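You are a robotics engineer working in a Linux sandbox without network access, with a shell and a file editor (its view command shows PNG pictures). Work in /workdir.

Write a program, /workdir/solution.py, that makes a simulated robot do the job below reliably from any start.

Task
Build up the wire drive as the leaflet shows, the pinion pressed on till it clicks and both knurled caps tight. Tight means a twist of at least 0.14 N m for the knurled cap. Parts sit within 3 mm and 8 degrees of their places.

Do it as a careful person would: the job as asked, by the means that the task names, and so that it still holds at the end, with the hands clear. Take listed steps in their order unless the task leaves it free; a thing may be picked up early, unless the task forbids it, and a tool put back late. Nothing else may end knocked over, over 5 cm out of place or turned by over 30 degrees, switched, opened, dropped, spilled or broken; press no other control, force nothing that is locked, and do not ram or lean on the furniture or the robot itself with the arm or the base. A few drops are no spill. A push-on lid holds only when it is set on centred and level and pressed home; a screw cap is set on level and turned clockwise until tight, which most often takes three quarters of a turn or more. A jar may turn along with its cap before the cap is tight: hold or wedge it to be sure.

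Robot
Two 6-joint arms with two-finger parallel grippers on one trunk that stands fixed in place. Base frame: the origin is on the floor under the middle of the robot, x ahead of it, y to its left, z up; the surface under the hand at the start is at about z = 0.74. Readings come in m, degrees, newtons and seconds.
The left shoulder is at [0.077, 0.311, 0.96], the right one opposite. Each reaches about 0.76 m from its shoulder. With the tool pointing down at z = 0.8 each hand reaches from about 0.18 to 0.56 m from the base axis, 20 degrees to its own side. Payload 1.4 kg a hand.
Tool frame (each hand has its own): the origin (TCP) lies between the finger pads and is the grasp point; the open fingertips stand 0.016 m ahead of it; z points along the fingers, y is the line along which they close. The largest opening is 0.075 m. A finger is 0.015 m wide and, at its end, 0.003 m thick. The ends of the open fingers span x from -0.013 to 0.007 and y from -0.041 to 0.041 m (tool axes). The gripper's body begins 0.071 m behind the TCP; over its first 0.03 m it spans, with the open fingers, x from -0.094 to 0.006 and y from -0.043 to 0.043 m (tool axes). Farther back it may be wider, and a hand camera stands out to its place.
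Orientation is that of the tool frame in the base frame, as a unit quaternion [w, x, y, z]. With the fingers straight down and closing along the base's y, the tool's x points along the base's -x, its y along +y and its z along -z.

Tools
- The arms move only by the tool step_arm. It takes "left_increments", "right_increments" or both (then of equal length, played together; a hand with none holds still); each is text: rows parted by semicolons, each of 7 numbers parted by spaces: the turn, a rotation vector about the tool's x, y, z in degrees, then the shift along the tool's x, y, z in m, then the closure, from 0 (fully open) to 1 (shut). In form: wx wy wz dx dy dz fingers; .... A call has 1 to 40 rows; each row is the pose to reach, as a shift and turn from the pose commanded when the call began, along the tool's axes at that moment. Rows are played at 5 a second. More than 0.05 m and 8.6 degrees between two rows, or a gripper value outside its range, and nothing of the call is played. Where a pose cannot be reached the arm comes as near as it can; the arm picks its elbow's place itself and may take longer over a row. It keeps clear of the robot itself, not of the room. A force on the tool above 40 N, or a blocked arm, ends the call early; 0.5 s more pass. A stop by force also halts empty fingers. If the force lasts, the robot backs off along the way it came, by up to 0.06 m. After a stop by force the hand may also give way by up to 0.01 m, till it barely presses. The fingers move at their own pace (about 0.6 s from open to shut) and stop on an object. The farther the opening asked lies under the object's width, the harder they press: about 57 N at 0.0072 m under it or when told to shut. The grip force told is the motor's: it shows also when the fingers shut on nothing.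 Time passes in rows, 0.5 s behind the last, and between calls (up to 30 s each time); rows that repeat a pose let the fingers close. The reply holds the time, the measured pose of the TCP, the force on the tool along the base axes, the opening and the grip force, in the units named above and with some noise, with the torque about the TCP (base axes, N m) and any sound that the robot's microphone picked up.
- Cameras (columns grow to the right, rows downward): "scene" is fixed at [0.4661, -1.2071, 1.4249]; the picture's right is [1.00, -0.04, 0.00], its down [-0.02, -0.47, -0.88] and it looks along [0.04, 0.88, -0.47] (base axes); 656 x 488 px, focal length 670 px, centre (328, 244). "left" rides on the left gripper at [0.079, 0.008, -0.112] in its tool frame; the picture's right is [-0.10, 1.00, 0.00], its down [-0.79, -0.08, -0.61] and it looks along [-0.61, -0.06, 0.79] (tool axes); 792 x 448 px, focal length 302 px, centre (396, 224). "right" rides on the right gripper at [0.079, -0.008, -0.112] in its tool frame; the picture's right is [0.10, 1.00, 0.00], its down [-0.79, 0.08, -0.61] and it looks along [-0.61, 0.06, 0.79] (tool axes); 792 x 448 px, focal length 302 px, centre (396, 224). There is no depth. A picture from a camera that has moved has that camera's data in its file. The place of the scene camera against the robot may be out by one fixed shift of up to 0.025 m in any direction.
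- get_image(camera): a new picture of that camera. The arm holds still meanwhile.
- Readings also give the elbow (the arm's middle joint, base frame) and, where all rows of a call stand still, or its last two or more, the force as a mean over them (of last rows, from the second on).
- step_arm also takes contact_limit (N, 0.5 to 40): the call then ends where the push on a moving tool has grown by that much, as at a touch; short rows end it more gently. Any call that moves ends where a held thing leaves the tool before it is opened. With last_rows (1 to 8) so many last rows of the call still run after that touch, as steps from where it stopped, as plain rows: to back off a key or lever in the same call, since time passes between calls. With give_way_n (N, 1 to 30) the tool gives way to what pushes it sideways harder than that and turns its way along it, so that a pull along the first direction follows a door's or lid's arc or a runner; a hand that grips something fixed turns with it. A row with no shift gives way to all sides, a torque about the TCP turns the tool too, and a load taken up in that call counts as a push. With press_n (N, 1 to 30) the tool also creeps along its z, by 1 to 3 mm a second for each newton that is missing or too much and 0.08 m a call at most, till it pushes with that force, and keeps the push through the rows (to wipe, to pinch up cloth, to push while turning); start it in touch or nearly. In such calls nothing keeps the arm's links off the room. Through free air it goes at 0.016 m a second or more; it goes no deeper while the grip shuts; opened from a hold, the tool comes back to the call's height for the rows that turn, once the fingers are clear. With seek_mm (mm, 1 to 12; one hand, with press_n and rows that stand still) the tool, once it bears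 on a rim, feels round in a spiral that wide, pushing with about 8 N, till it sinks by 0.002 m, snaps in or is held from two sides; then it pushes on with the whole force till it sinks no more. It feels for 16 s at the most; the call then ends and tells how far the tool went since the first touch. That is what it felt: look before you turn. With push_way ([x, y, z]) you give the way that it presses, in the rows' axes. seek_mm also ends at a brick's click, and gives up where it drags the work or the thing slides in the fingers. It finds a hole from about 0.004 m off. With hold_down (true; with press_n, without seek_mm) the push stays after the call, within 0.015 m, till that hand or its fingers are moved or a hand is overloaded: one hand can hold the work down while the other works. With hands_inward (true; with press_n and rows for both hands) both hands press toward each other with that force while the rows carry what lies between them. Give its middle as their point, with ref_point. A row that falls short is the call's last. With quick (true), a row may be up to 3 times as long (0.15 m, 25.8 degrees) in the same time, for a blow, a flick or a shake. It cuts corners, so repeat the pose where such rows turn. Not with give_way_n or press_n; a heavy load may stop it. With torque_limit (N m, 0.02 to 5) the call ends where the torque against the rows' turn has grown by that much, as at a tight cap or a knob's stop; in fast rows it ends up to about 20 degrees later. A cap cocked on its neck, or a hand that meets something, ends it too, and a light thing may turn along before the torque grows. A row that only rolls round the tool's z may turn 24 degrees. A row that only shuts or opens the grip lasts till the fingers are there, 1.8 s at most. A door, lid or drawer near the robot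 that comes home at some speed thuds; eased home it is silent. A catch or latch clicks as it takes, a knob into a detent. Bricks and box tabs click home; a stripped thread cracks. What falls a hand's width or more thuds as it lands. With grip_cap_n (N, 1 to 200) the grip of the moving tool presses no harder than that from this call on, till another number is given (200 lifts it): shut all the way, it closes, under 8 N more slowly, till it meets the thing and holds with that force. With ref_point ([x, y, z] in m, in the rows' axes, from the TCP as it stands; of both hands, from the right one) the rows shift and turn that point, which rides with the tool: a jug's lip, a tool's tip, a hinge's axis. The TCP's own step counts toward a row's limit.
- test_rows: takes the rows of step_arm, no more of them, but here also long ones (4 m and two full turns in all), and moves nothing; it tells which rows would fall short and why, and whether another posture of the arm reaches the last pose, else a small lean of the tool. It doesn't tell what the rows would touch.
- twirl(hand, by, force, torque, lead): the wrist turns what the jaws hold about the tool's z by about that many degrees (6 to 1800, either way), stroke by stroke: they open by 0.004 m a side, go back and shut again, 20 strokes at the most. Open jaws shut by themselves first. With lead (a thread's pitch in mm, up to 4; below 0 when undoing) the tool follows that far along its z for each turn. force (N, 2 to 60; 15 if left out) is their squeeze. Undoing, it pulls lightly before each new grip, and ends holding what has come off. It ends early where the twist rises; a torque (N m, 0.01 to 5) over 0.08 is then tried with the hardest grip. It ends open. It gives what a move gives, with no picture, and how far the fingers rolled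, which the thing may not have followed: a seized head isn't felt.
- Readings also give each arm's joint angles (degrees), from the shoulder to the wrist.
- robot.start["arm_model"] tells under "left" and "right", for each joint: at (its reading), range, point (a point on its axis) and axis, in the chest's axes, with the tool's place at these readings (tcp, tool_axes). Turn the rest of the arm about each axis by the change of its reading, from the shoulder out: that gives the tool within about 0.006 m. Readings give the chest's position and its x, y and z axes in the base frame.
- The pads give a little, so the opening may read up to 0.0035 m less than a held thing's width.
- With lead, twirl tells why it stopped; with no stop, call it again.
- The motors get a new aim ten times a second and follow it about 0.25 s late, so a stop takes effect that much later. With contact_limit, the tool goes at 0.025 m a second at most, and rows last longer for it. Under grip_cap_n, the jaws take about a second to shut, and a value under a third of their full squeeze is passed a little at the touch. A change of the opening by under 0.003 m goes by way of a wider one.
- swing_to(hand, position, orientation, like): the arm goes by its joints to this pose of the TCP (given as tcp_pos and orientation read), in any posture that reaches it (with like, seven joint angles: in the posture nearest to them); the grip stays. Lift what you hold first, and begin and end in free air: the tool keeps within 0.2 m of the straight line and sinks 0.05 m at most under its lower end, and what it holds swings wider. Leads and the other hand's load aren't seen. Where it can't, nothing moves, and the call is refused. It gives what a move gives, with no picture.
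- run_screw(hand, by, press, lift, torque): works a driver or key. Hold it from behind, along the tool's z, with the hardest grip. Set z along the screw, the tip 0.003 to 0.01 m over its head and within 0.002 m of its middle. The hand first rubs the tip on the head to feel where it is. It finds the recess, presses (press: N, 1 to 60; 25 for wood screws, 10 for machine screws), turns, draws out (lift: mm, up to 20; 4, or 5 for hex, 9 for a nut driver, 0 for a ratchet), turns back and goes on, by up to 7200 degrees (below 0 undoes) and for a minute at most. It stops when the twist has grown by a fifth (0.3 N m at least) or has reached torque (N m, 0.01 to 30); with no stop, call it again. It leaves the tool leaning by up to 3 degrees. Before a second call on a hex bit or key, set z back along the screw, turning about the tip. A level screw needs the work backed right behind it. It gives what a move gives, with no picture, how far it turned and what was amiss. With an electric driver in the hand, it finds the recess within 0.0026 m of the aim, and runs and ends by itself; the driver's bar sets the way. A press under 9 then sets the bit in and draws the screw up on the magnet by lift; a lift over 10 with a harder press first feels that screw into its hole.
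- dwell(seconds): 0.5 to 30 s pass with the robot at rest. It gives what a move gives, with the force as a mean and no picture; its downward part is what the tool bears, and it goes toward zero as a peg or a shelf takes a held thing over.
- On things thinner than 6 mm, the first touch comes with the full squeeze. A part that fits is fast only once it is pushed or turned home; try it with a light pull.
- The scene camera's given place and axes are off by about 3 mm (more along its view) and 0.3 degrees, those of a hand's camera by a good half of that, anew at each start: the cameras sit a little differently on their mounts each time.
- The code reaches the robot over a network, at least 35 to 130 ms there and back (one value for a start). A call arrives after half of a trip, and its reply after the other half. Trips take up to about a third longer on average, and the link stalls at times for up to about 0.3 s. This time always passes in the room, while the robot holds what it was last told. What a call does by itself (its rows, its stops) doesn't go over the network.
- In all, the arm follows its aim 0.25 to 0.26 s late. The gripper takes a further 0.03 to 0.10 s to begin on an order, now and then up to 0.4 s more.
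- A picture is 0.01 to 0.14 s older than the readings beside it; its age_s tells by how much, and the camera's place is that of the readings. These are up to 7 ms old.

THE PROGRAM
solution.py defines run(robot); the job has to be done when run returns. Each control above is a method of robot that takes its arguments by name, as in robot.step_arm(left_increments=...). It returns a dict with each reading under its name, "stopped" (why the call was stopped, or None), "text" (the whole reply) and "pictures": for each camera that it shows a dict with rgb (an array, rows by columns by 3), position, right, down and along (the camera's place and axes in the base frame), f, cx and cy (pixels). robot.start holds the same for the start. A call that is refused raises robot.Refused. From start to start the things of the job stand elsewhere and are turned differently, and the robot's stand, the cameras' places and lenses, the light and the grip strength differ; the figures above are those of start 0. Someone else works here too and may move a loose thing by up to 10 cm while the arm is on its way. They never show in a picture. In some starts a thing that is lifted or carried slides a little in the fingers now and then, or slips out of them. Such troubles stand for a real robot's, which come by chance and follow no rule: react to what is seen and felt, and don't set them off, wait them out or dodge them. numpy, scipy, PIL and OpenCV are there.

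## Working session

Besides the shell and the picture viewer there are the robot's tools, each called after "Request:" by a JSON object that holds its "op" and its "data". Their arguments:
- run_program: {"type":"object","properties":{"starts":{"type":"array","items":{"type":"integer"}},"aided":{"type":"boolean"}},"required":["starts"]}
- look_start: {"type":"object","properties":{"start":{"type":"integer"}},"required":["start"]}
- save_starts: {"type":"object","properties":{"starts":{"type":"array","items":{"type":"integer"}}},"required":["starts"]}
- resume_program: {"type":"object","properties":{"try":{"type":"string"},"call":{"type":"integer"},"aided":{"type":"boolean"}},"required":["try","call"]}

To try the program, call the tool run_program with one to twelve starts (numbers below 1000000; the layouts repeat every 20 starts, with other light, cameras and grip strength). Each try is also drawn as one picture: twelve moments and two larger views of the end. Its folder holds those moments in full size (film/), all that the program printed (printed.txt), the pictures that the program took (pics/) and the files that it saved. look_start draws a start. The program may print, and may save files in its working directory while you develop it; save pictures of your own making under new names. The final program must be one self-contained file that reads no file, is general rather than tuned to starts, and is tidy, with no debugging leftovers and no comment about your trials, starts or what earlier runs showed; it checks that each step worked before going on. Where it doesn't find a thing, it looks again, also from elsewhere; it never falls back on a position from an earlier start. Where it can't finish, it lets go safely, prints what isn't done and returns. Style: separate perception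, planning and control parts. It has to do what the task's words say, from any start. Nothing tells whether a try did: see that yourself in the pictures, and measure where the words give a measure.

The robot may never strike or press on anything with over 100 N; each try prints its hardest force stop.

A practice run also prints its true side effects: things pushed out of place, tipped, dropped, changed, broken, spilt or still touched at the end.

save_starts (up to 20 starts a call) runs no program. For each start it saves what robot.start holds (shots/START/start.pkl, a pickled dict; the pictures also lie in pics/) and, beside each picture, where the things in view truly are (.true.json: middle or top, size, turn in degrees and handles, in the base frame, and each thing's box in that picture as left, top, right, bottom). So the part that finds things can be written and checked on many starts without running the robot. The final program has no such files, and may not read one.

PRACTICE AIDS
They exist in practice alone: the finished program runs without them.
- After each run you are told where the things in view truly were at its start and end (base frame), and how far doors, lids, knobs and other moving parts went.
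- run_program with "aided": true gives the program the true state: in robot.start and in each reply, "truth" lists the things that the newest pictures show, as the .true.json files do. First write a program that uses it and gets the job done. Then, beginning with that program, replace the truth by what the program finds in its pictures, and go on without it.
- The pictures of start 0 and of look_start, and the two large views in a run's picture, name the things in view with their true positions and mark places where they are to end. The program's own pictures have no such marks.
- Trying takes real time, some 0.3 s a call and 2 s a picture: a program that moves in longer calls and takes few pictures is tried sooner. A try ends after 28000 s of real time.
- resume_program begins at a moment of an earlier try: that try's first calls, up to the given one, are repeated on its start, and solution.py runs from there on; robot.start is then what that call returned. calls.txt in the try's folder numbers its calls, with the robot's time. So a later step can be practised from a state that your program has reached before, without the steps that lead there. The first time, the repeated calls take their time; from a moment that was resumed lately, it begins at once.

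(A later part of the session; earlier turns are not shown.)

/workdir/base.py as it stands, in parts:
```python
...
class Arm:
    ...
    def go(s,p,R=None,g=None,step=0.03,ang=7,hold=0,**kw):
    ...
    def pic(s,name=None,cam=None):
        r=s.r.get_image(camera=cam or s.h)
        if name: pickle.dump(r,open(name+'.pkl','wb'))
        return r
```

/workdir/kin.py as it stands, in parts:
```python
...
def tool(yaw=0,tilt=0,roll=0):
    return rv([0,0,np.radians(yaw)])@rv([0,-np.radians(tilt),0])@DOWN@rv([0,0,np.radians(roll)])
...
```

View /workdir/runs/003_start0/film.png

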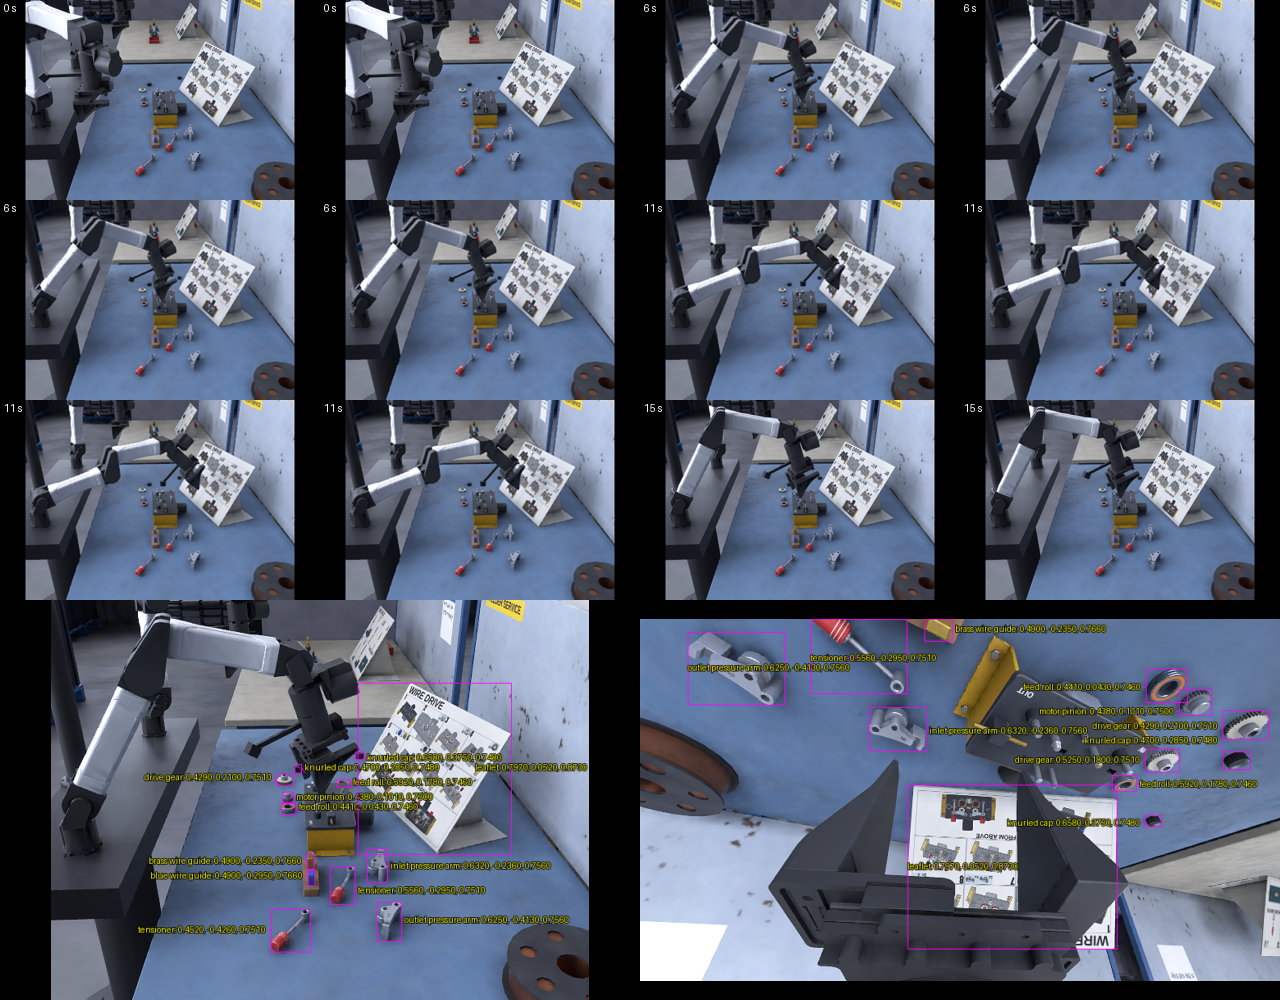

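```bash
cd /workdir; cat > show.py <<'E'
import sys,cv2,numpy as np
# show.py out scale cols rot files...
out,sc,cols,rot=sys.argv[1],float(sys.argv[2]),int(sys.argv[3]),int(sys.argv[4])
ims=[]
for f in sys.argv[5:]:
    crop=None
    if ':' in f: f,c=f.split(':');crop=list(map(int,c.split(',')))
    im=cv2.imread(f)
    if crop: im=im[crop[1]:crop[3],crop[0]:crop[2]]
    if rot: im=im[::-1,::-1]
    im=cv2.resize(im,None,fx=sc,fy=sc,interpolation=cv2.INTER_CUBIC if sc>1 else cv2.INTER_AREA)
    cv2.putText(im,f.split('/')[-1][:-4],(3,14),0,0.5,(0,255,255),1)
    ims.append(im)
h=max(i.shape[0] for i in ims);w=max(i.shape[1] for i in ims)
ims=[cv2.copyMakeBorder(i,0,h-i.shape[0],0,w-i.shape[1],0) for i in ims]
while len(ims)%cols: ims.append(np.zeros_like(ims[0]))
cv2.imwrite(out,np.vstack([np.hstack(ims[i:i+cols]) for i in range(0,len(ims),cols)]))
E
P=runs/003_start0/pics; python3 show.py v/a.png 1.2 2 1 $P/002_right.png $P/004_right.png $P/007_right.png $P/009_right.png $P/014_right.png $P/016_right.png
```

```text
(no output)
```

View /workdir/v/a.png

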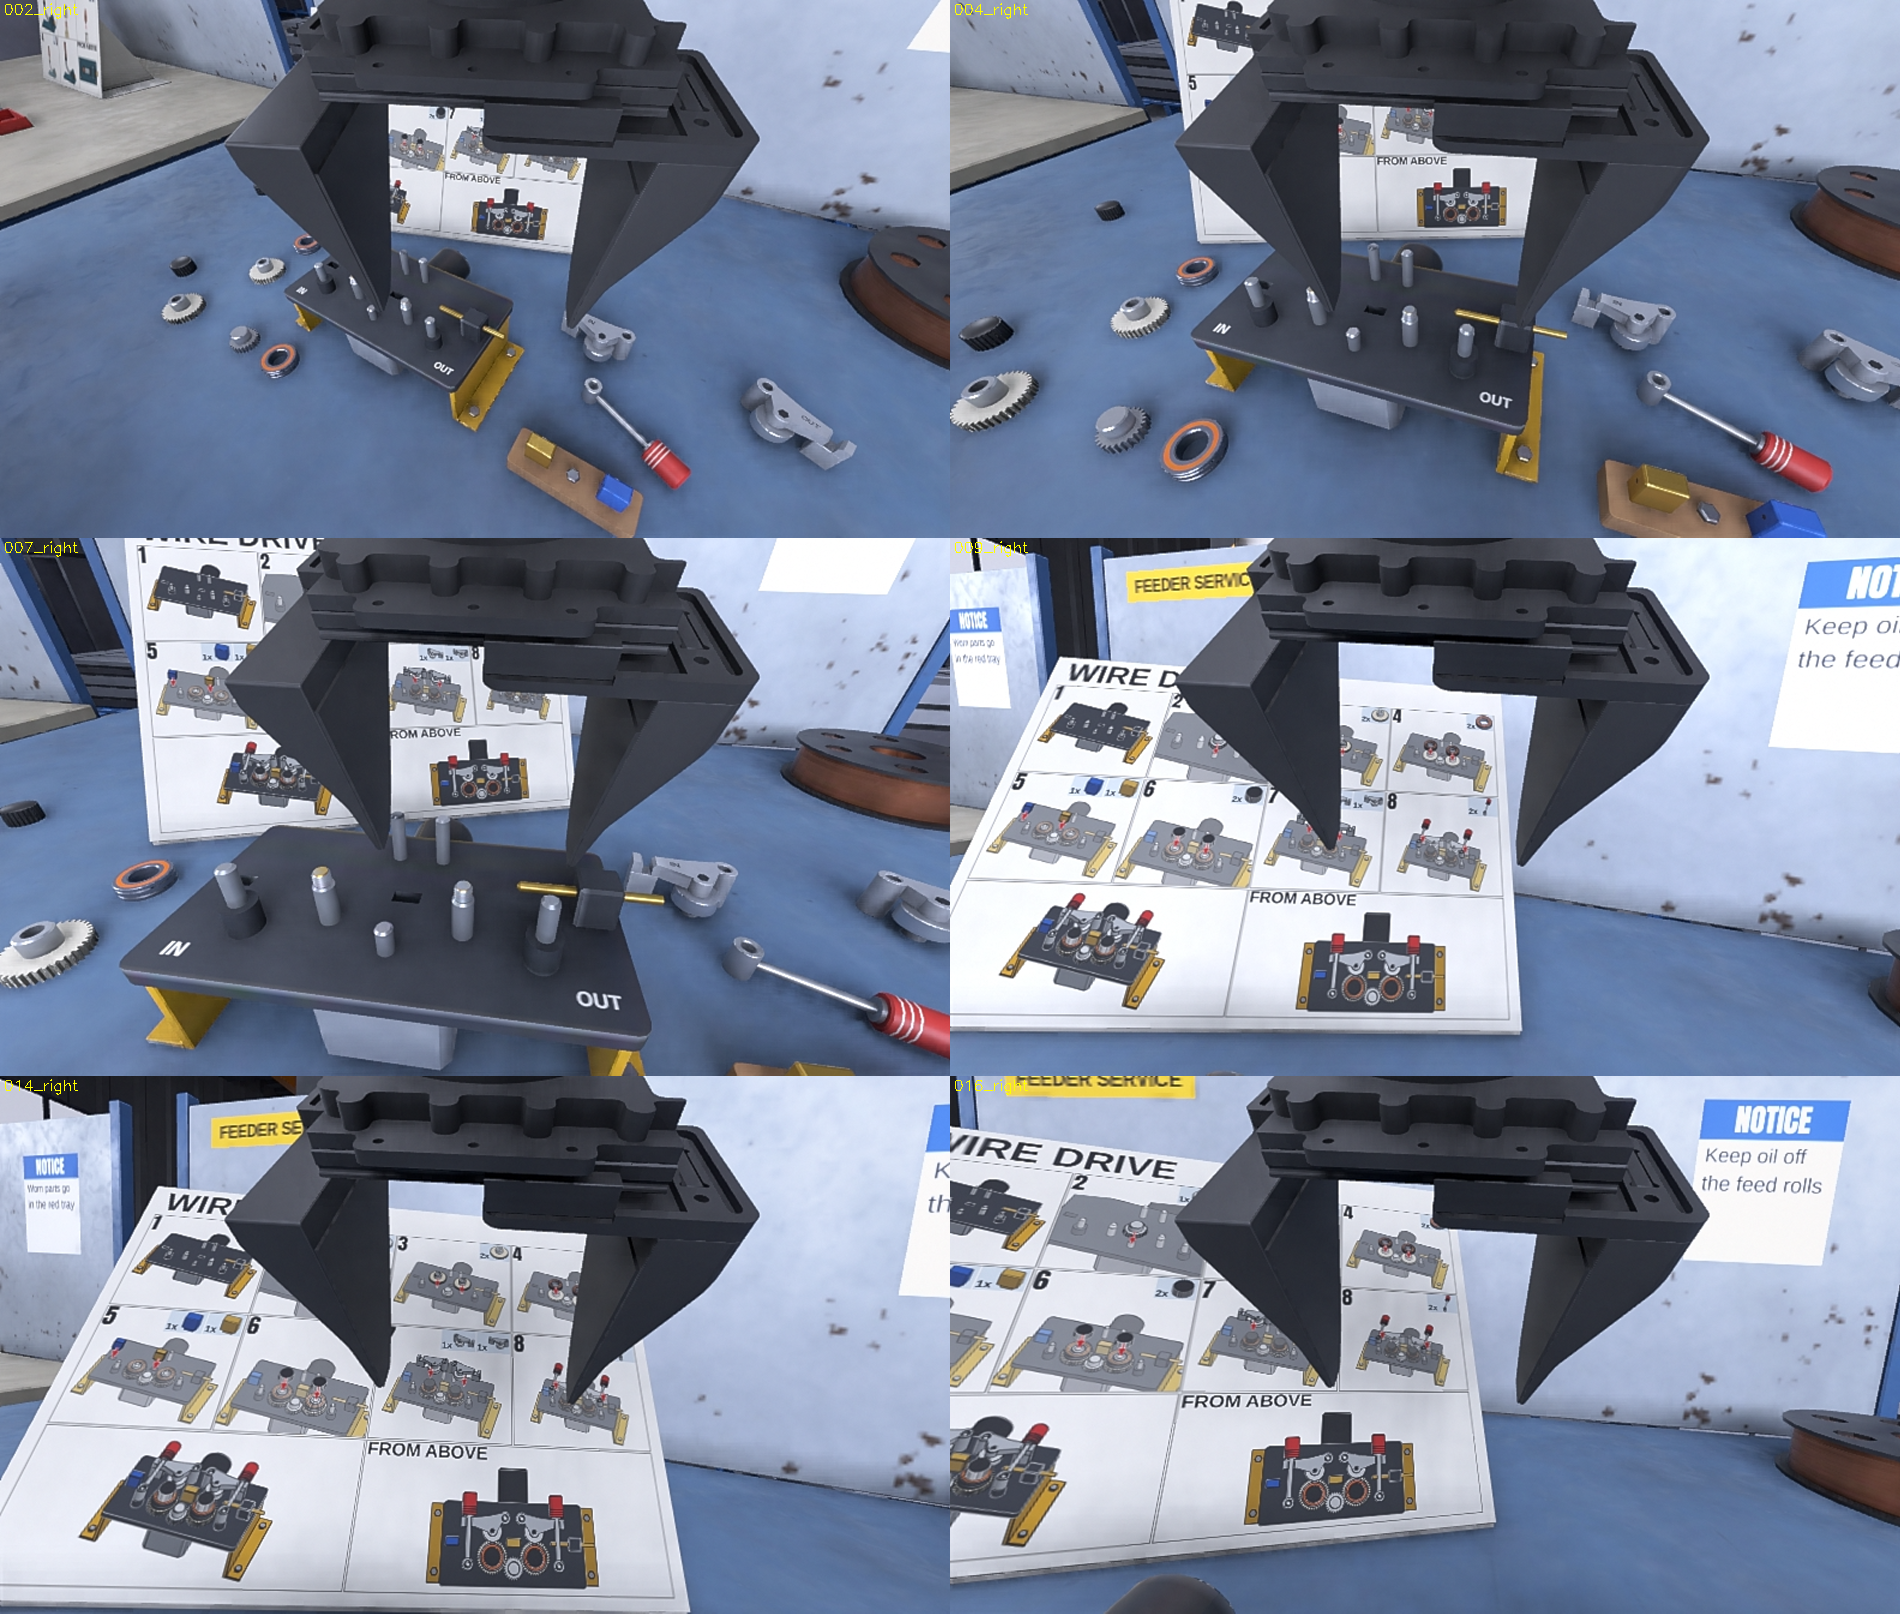

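```bash
cd /workdir; cat > solution.py <<'E'
import sys
sys.path.insert(0,'/workdir')
from base import *
def run(robot):
    A=Arm(robot,'left')
    A.go([0.45,0.3,1.0],tool(-10,20))
    for i,(p,R) in enumerate([([0.66,0.16,0.98],tool(0,55)),([0.71,0.14,0.96],tool(0,60)),([0.72,0.08,0.96],tool(-5,65)),([0.70,0.14,0.90],tool(0,55)),([0.69,0.08,0.90],tool(-5,55)),([0.68,0.11,0.83],tool(0,50)),([0.5,0.2,0.95],tool(-20,20)),([0.51,0.04,0.88],tool(-40,15)),([0.3,0.4,1.0],tool(0,0))]):
        A.go(p,R);A.pic(f'l{i}')
    A=Arm(robot,'right')
    A.go([0.45,-0.2,0.98],tool(25,10))
    for i,(p,R) in enumerate([([0.66,-0.06,0.98],tool(20,55)),([0.72,-0.04,0.97],tool(20,65)),([0.72,-0.04,0.91],tool(20,60)),([0.69,-0.04,0.84],tool(20,50)),([0.55,-0.1,0.95],tool(20,25)),([0.55,-0.07,0.86],tool(20,22)),([0.58,-0.07,0.86],tool(20,30)),([0.5,-0.14,0.86],tool(20,10,-60)),([0.5,-0.265,0.84],tool(0,5)),([0.5,-0.265,0.84],tool(0,5,-80)),([0.5,-0.265,0.84],tool(0,5,80)),([0.61,-0.24,0.82],tool(0,25)),([0.61,-0.41,0.82],tool(-10,25)),([0.46,-0.42,0.82],tool(0,0))]):
        A.go(p,R);A.pic(f'r{i}')
E
```

```text
(no output)
```

Request:
{"op": "run_program", "data": {"starts": [0], "aided": true}}

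```text
start 0: the program ran to its end; ended at 54 s after 48 calls; force stops 0; side effects: none; picture: runs/004_start0/film.png
truly, at the start (base frame, m): brass wire guide middle [0.49, -0.235, 0.766], turned -90.0 degrees; blue wire guide middle [0.49, -0.295, 0.766], turned -90.0 degrees; drive gear middle [0.429, 0.21, 0.751], turned -58.0 degrees; feed roll middle [0.441, 0.043, 0.746], turned -86.0 degrees; inlet pressure arm middle [0.632, -0.236, 0.756], turned -100.0 degrees; tensioner middle [0.452, -0.426, 0.751], turned 146.0 degrees; drive gear middle [0.525, 0.18, 0.751], turned -112.0 degrees; feed roll middle [0.592, 0.178, 0.746], turned -76.0 degrees; outlet pressure arm middle [0.625, -0.413, 0.756], turned -111.0 degrees; tensioner middle [0.556, -0.295, 0.751], turned 156.0 degrees; motor pinion middle [0.438, 0.101, 0.75], turned -95.0 degrees; knurled cap middle [0.47, 0.285, 0.748], turned -114.0 degrees; knurled cap middle [0.658, 0.375, 0.748], turned -64.0 degrees
truly, at the end (base frame, m): brass wire guide middle [0.49, -0.235, 0.766], turned -90.0 degrees; blue wire guide middle [0.49, -0.295, 0.766], turned -90.0 degrees; drive gear middle [0.429, 0.21, 0.751], turned -58.0 degrees; feed roll middle [0.441, 0.043, 0.746], turned -86.0 degrees; inlet pressure arm middle [0.632, -0.236, 0.756], turned -100.0 degrees; tensioner middle [0.452, -0.426, 0.751], turned 146.0 degrees; drive gear middle [0.525, 0.18, 0.751], turned -112.0 degrees; feed roll middle [0.592, 0.178, 0.746], turned -76.0 degrees; outlet pressure arm middle [0.625, -0.413, 0.756], turned -111.0 degrees; tensioner middle [0.556, -0.295, 0.751], turned 156.0 degrees; motor pinion middle [0.438, 0.101, 0.75], turned -95.0 degrees; knurled cap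 middle [0.47, 0.285, 0.748], turned -114.0 degrees; knurled cap middle [0.658, 0.375, 0.748], turned -64.0 degrees
.6, 0.6] q [ 20.1  62.5  55.1  14.1 104.9  12.7]
left t 13.7 cmd [0.5  0.2  0.95] err mm [ 1.2 -0.5 -0.6] deg [ 0.2 -0.1  0.3] F [0.1, -0.1, -1.5] q [12.7 31.8 70.6 57.6 87.7 -6.7]
left t 15.5 cmd [0.51 0.04 0.88] err mm [ 0.4 -0.6  2.5] deg [-0.4 -0.4  0.5] F [-3.7, 2.0, -0.7] q [30.  60.3 35.5 68.9 87.3 -9.2]
left t 19.2 cmd [0.3 0.4 1. ] err mm [-0.2 -0.8 -1.8] deg [-0.1 -0.2  0.1] F [0.8, 0.8, -0.9] q [-19.3   6.2  93.8  79.8  89.8 -19.2]
right t 22.2 cmd [ 0.45 -0.2   0.98] err mm [0.9 0.5 0.2] deg [-0.   0.   0.3] F [3.9, 0.9, 1.0] q [ 14.8  30.9  64.2  75.   88.2 -10.3]
right t 24.6 cmd [ 0.66 -0.06  0.98] err mm [-0.3 -0.6  0.2] deg [-0.1  0.   0.4] F [-3.4, -3.2, -0.5] q [22.1 50.4 47.4 27.2 91.3  0.9]
right t 25.9 cmd [ 0.72 -0.04  0.97] err mm [0.  1.1 1.5] deg [ 0.1 -0.4  0.1] F [-4.6, -2.6, -1.6] q [21.9 66.2 27.3 21.1 91.7  0.7]
right t 27.0 cmd [ 0.72 -0.04  0.91] err mm [-0.1  0.5 -0.2] deg [-0.1 -0.4  0. ] F [2.2, 1.5, 0.6] q [21.9 72.9 24.2 22.6 91.6  0.8]
right t 28.4 cmd [ 0.69 -0.04  0.84] err mm [0.9 0.8 2.7] deg [-0.  -0.5  0.1] F [-4.6, -1.6, 0.3] q [22.9 73.8 30.7 25.1 92.3  1.6]
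right t 30.5 cmd [ 0.55 -0.1   0.95] err mm [-0.5  0.5 -0.6] deg [-0.1 -0.1  0.3] F [-2.8, -1.6, -0.3] q [22.4 49.5 41.8 63.7 91.   1.9]
right t 32.0 cmd [ 0.55 -0.07  0.86] err mm [-0.6 -0.2  1.1] deg [-0.  -0.4  0.3] F [1.3, 0.5, 0.8] q [25.4 55.7 50.  52.  92.   4.7]
right t 33.1 cmd [ 0.58 -0.07  0.86] err mm [-4.7  0.  -3.6] deg [-0.2  0.8  0.1] F [3.6, 2.0, 1.2] q [24.4 54.5 55.  41.3 92.   3.8]
right t 35.8 cmd [ 0.5  -0.14  0.86] err mm [-1.1  0.1 -1.4] deg [ 0.   0.1 -0.2] F [3.3, 1.9, 0.0] q [ 24.7  43.8  71.7  54.6  90.7 -55.1]
right t 38.9 cmd [ 0.5   -0.265  0.84 ] err mm [0.2 0.2 1.2] deg [-0.2 -0.   0.3] F [-3.9, 0.3, 0.9] q [ 4.4 48.3 67.2 59.4 90.6  4. ]
right t 42.0 cmd [ 0.5   -0.265  0.84 ] err mm [-1.2  0.6 -1.8] deg [-0.1  0.1 -0.1] F [2.4, -0.1, 0.0] q [ 10.4  41.3  81.   53.   90.9 -69.7]
right t 47.2 cmd [ 0.5   -0.265  0.84 ] err mm [-0.7  0.7 -2. ] deg [-0.4  0.5  0.3] F [3.0, 0.6, -0.1] q [-0.9 40.1 83.  52.3 90.3 78.8]
right t 50.4 cmd [ 0.61 -0.24  0.82] err mm [-1.1 -0.4  0.4] deg [-0.3  0.  -0.3] F [-2.9, -0.5, 0.2] q [ 6.6 57.6 56.3 41.3 93.2  6.2]
right t 52.3 cmd [ 0.61 -0.41  0.82] err mm [0.9 1.3 1.2] deg [-0.2 -0.4 -0. ] F [-2.1, 0.8, 0.1] q [-11.2  60.   51.6  43.   89.5  -1.1]
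right t 54.4 cmd [ 0.46 -0.42  0.82] err mm [ 0.1  1.1 -1.3] deg [ 0.1  0.  -0.1] F [2.0, -0.6, -0.6] q [-15.   48.9  72.   59.1  89.9 -15. ]
```

```bash
cd /workdir; head -8 runs/004_start0/printed.txt; P=runs/004_start0/pics; L=($(ls $P/*_left.png | tail -n +2)); R=($(ls $P/*_right.png | tail -n +2)); python3 show.py v/a.png 1.2 2 1 ${L[@]:0:6};python3 show.py v/b.png 1.2 2 1 ${R[@]:0:6}; python3 show.py v/c.png 1.2 2 1 ${R[@]:6:8}
```

```text
left t 2.5 cmd [0.45 0.3  1.  ] err mm [-1.5 -0.3  0. ] deg [-0.2  0.2 -0.2] F [-1.4, -0.4, -0.5] q [ -0.5  17.4  79.7  63.5  86.2 -10. ]
left t 4.9 cmd [0.66 0.16 0.98] err mm [-2.1 -0.3  0.7] deg [-0.   0.3 -0.4] F [0.0, 0.8, 0.4] q [ 15.9  41.7  62.3  22.4 102.6   9.2]
left t 6.0 cmd [0.71 0.14 0.96] err mm [-0.9 -0.2  2.9] deg [-0.6  0.1 -0.2] F [-5.3, 1.9, -0.7] q [ 16.7  54.6  47.1  19.4 104.    8.9]
left t 7.4 cmd [0.72 0.08 0.96] err mm [-1.  -1.4  2. ] deg [-0.3  0.  -0.1] F [-4.1, 2.2, -1.0] q [ 21.6  60.   40.9  14.9 104.9   7.4]
left t 8.8 cmd [0.7  0.14 0.9 ] err mm [ 0.2  0.1 -0.6] deg [ 0.2 -0.1 -0. ] F [-4.6, 0.8, 0.2] q [ 16.8  57.3  52.9  15.9 103.8   9.7]
left t 10.1 cmd [0.69 0.08 0.9 ] err mm [ 0.6 -0.7  3.6] deg [-0.1 -0.3 -0.1] F [-3.2, 0.9, -1.3] q [ 22.1  60.   47.   18.9 103.8  10. ]
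left t 11.3 cmd [0.68 0.11 0.83] err mm [-0.3 -1.1  2.2] deg [ 0.1 -0.1 -0.6] F [0.8, -0.6, 0.6] q [ 20.1  62.5  55.1  14.1 104.9  12.7]
left t 13.7 cmd [0.5  0.2  0.95] err mm [ 1.2 -0.5 -0.6] deg [ 0.2 -0.1  0.3] F [0.1, -0.1, -1.5] q [12.7 31.8 70.6 57.6 87.7 -6.7]
```

View /workdir/v/a.png

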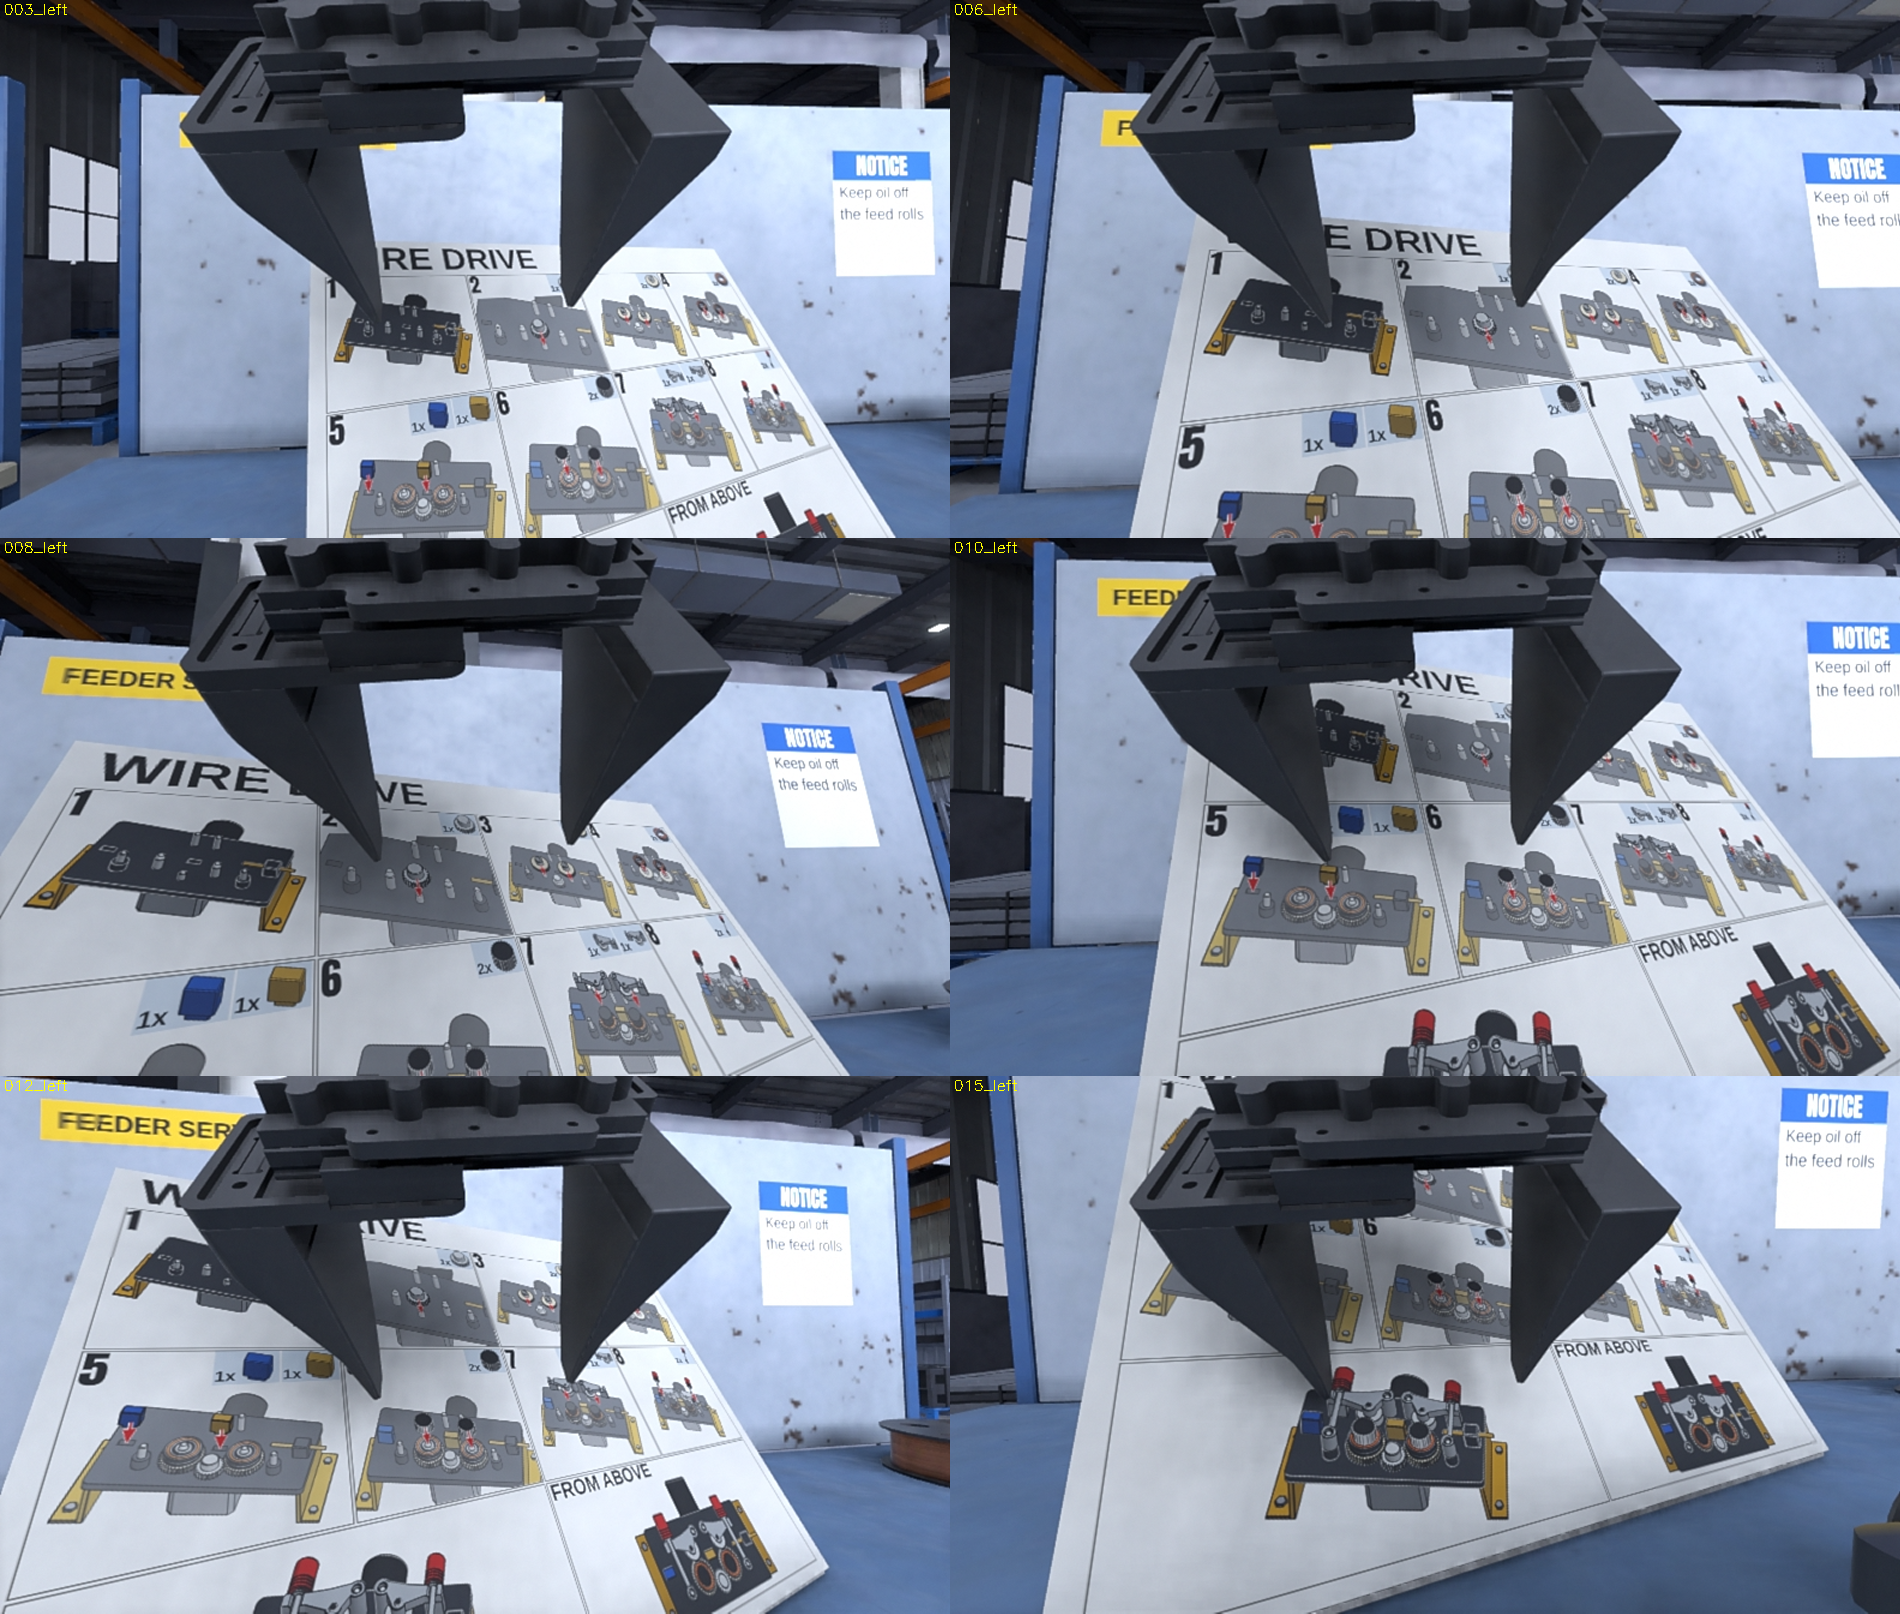

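View /workdir/v/b.png

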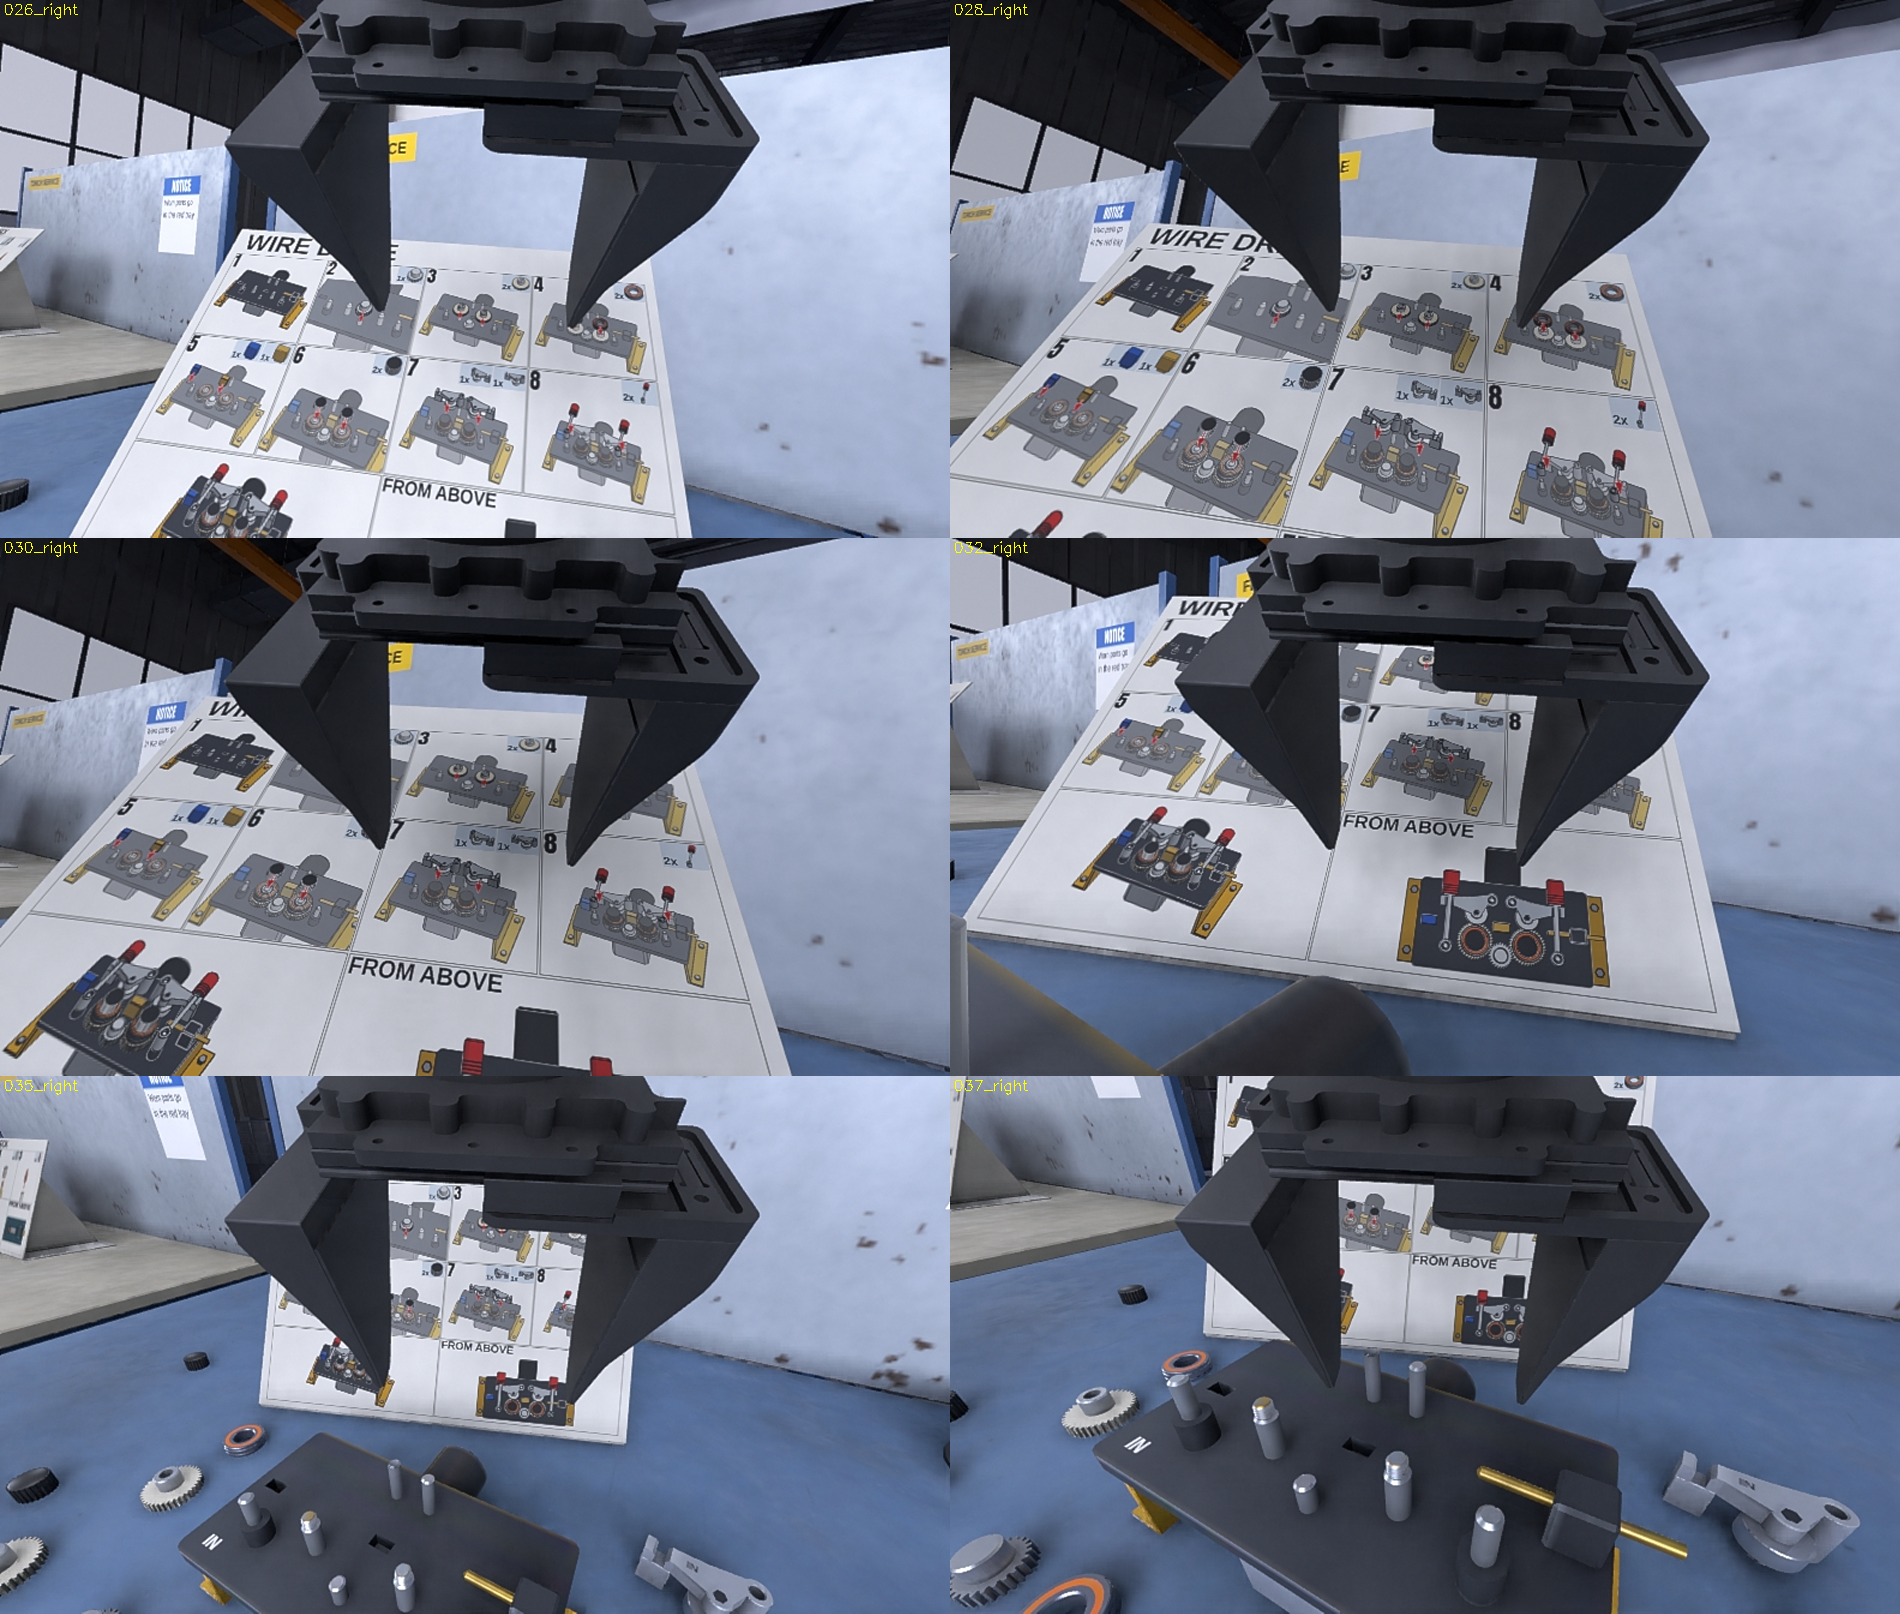

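View /workdir/v/c.png

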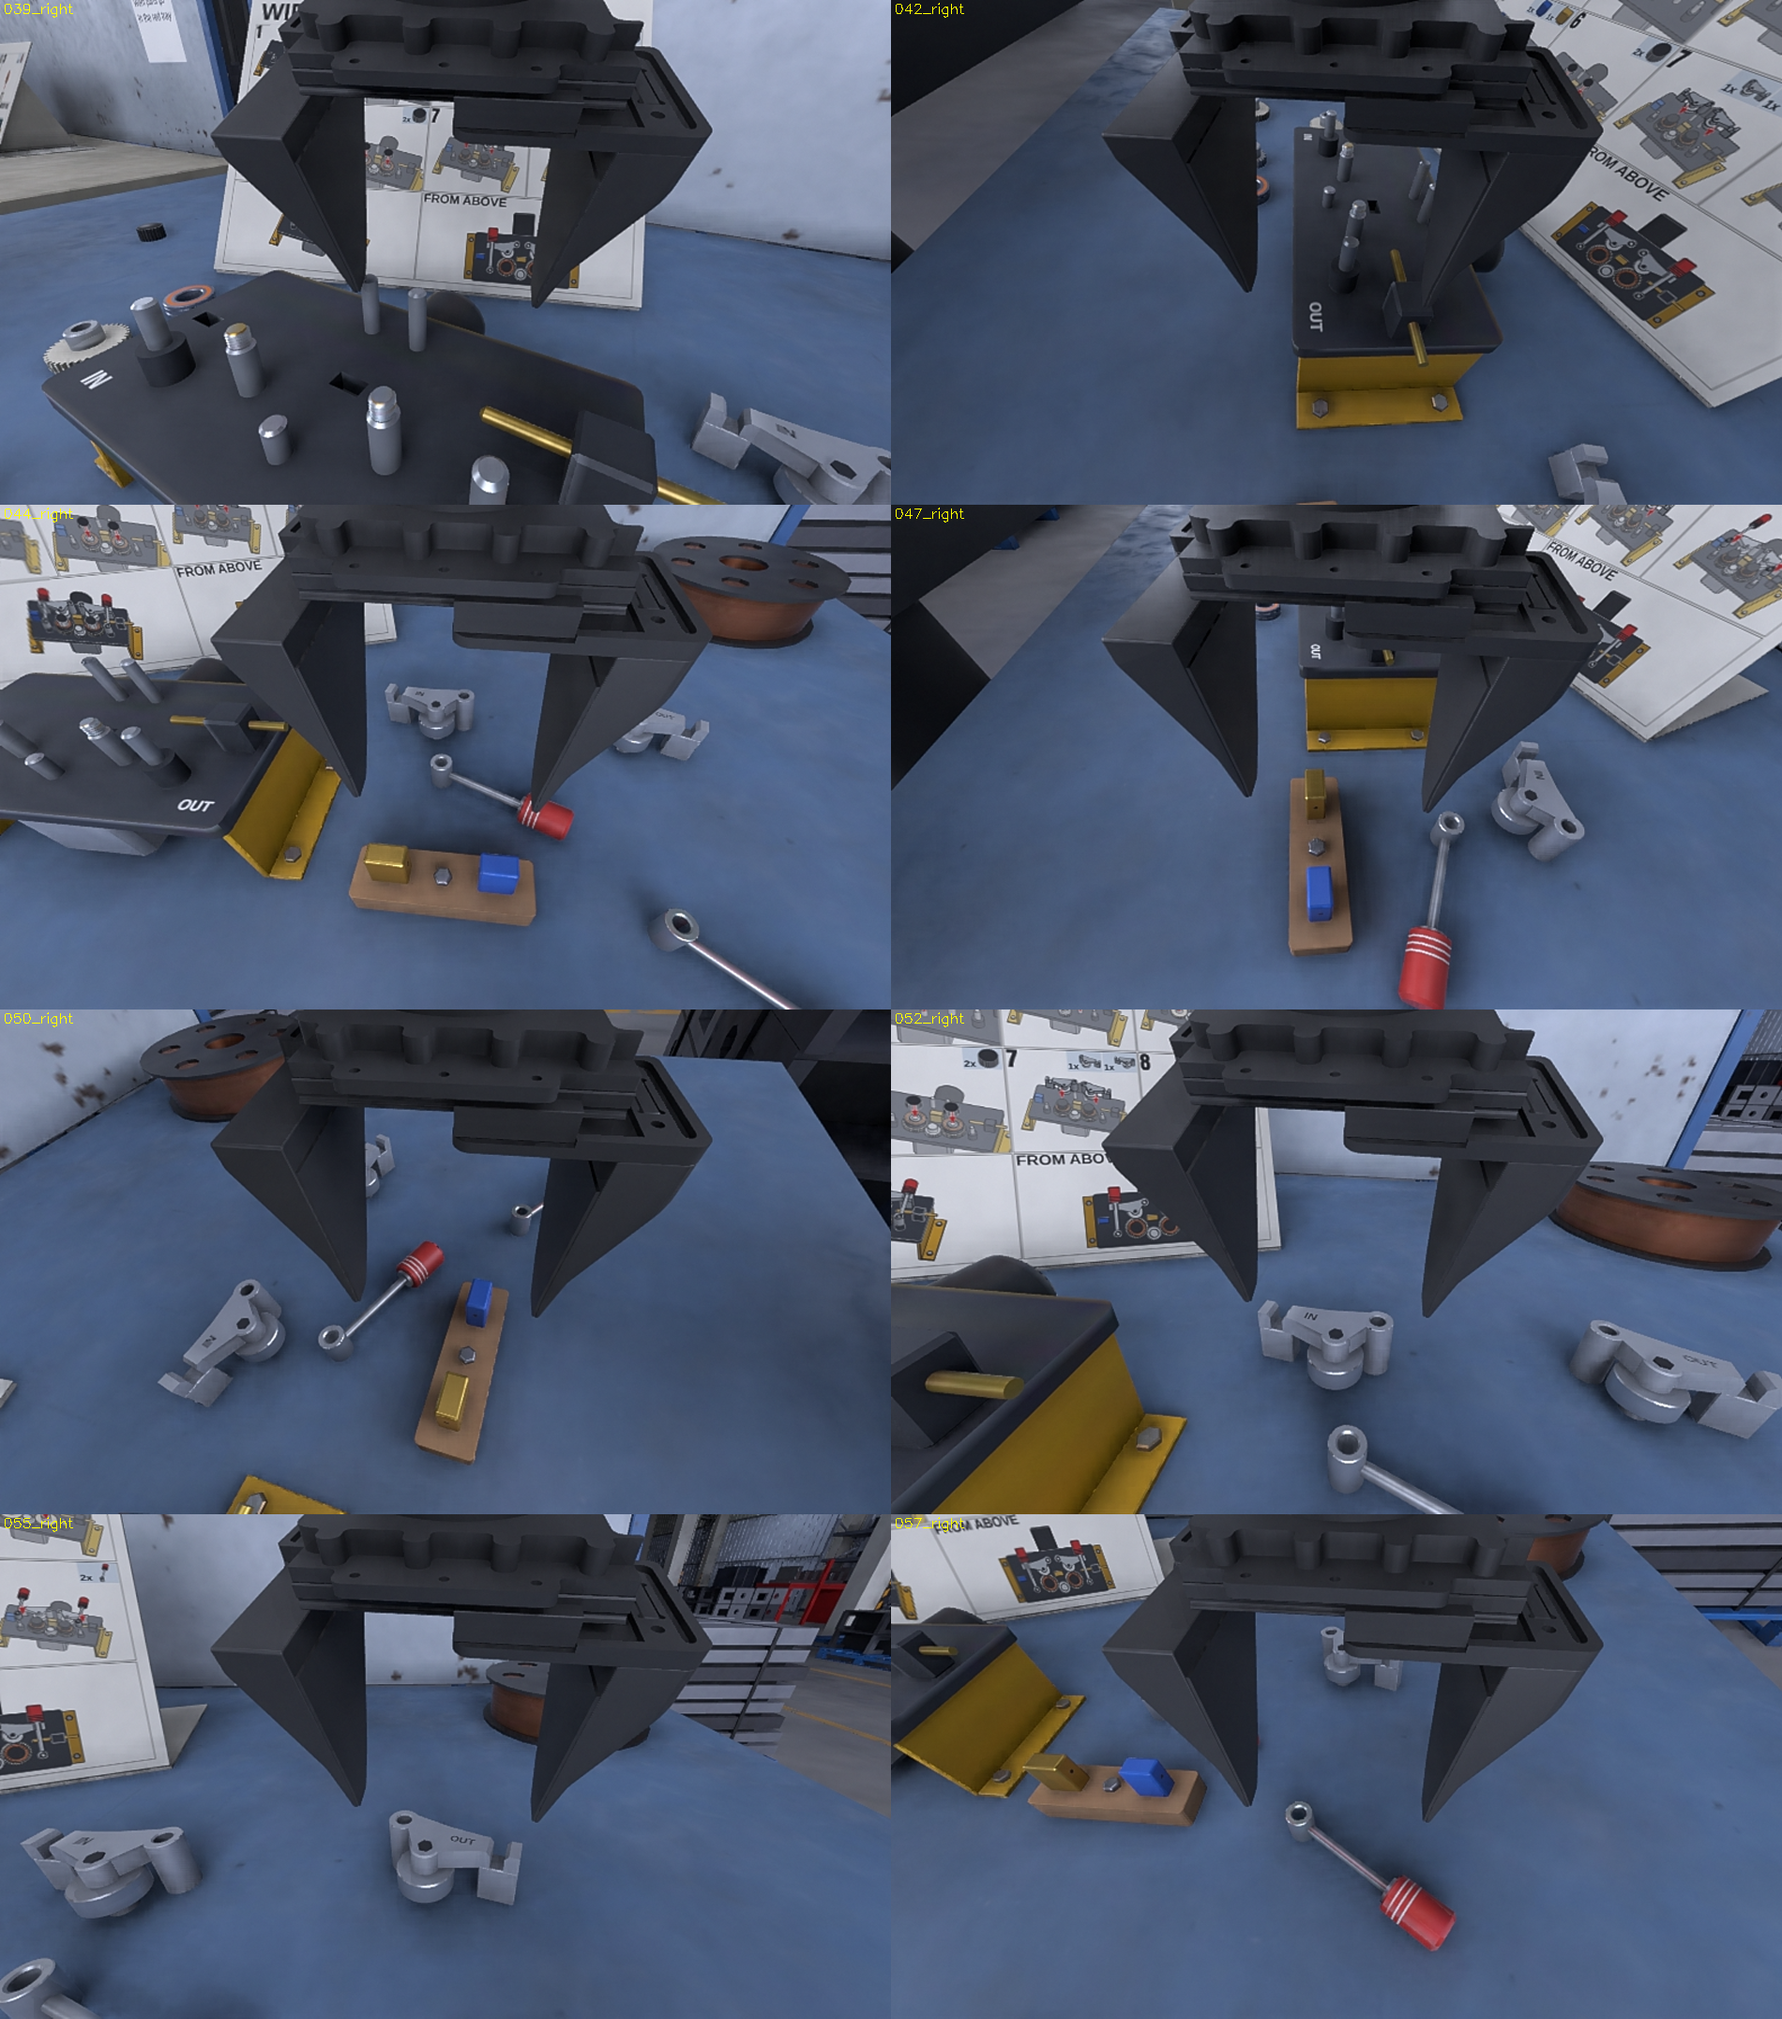

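```bash
cd /workdir; cat > crop.py <<'E'
import sys,cv2,numpy as np
# crop.py out size cols file:x0,y0,x1,y1 (coordinates in the 180deg-turned picture)
out,sz,cols=sys.argv[1],int(sys.argv[2]),int(sys.argv[3])
ims=[]
for f in sys.argv[4:]:
    f,c=f.split(':');c=list(map(int,c.split(',')))
    im=cv2.imread(f)[::-1,::-1][c[1]:c[3],c[0]:c[2]]
    sc=sz/im.shape[1]
    ims.append(cv2.resize(im,None,fx=sc,fy=sc,interpolation=cv2.INTER_LANCZOS4))
h=max(i.shape[0] for i in ims);w=max(i.shape[1] for i in ims)
ims=[cv2.copyMakeBorder(i,0,h-i.shape[0],0,w-i.shape[1],0) for i in ims]
while len(ims)%cols: ims.append(np.zeros_like(ims[0]))
cv2.imwrite(out,np.vstack([np.hstack(ims[i:i+cols]) for i in range(0,len(ims),cols)]))
E
P=runs/004_start0/pics; python3 crop.py v/a.png 750 2 $P/032_right.png:360,250,560,380 $P/015_left.png:255,235,475,378 $P/039_right.png:200,290,400,430 $P/008_left.png:290,230,420,320
```

```text
(no output)
```

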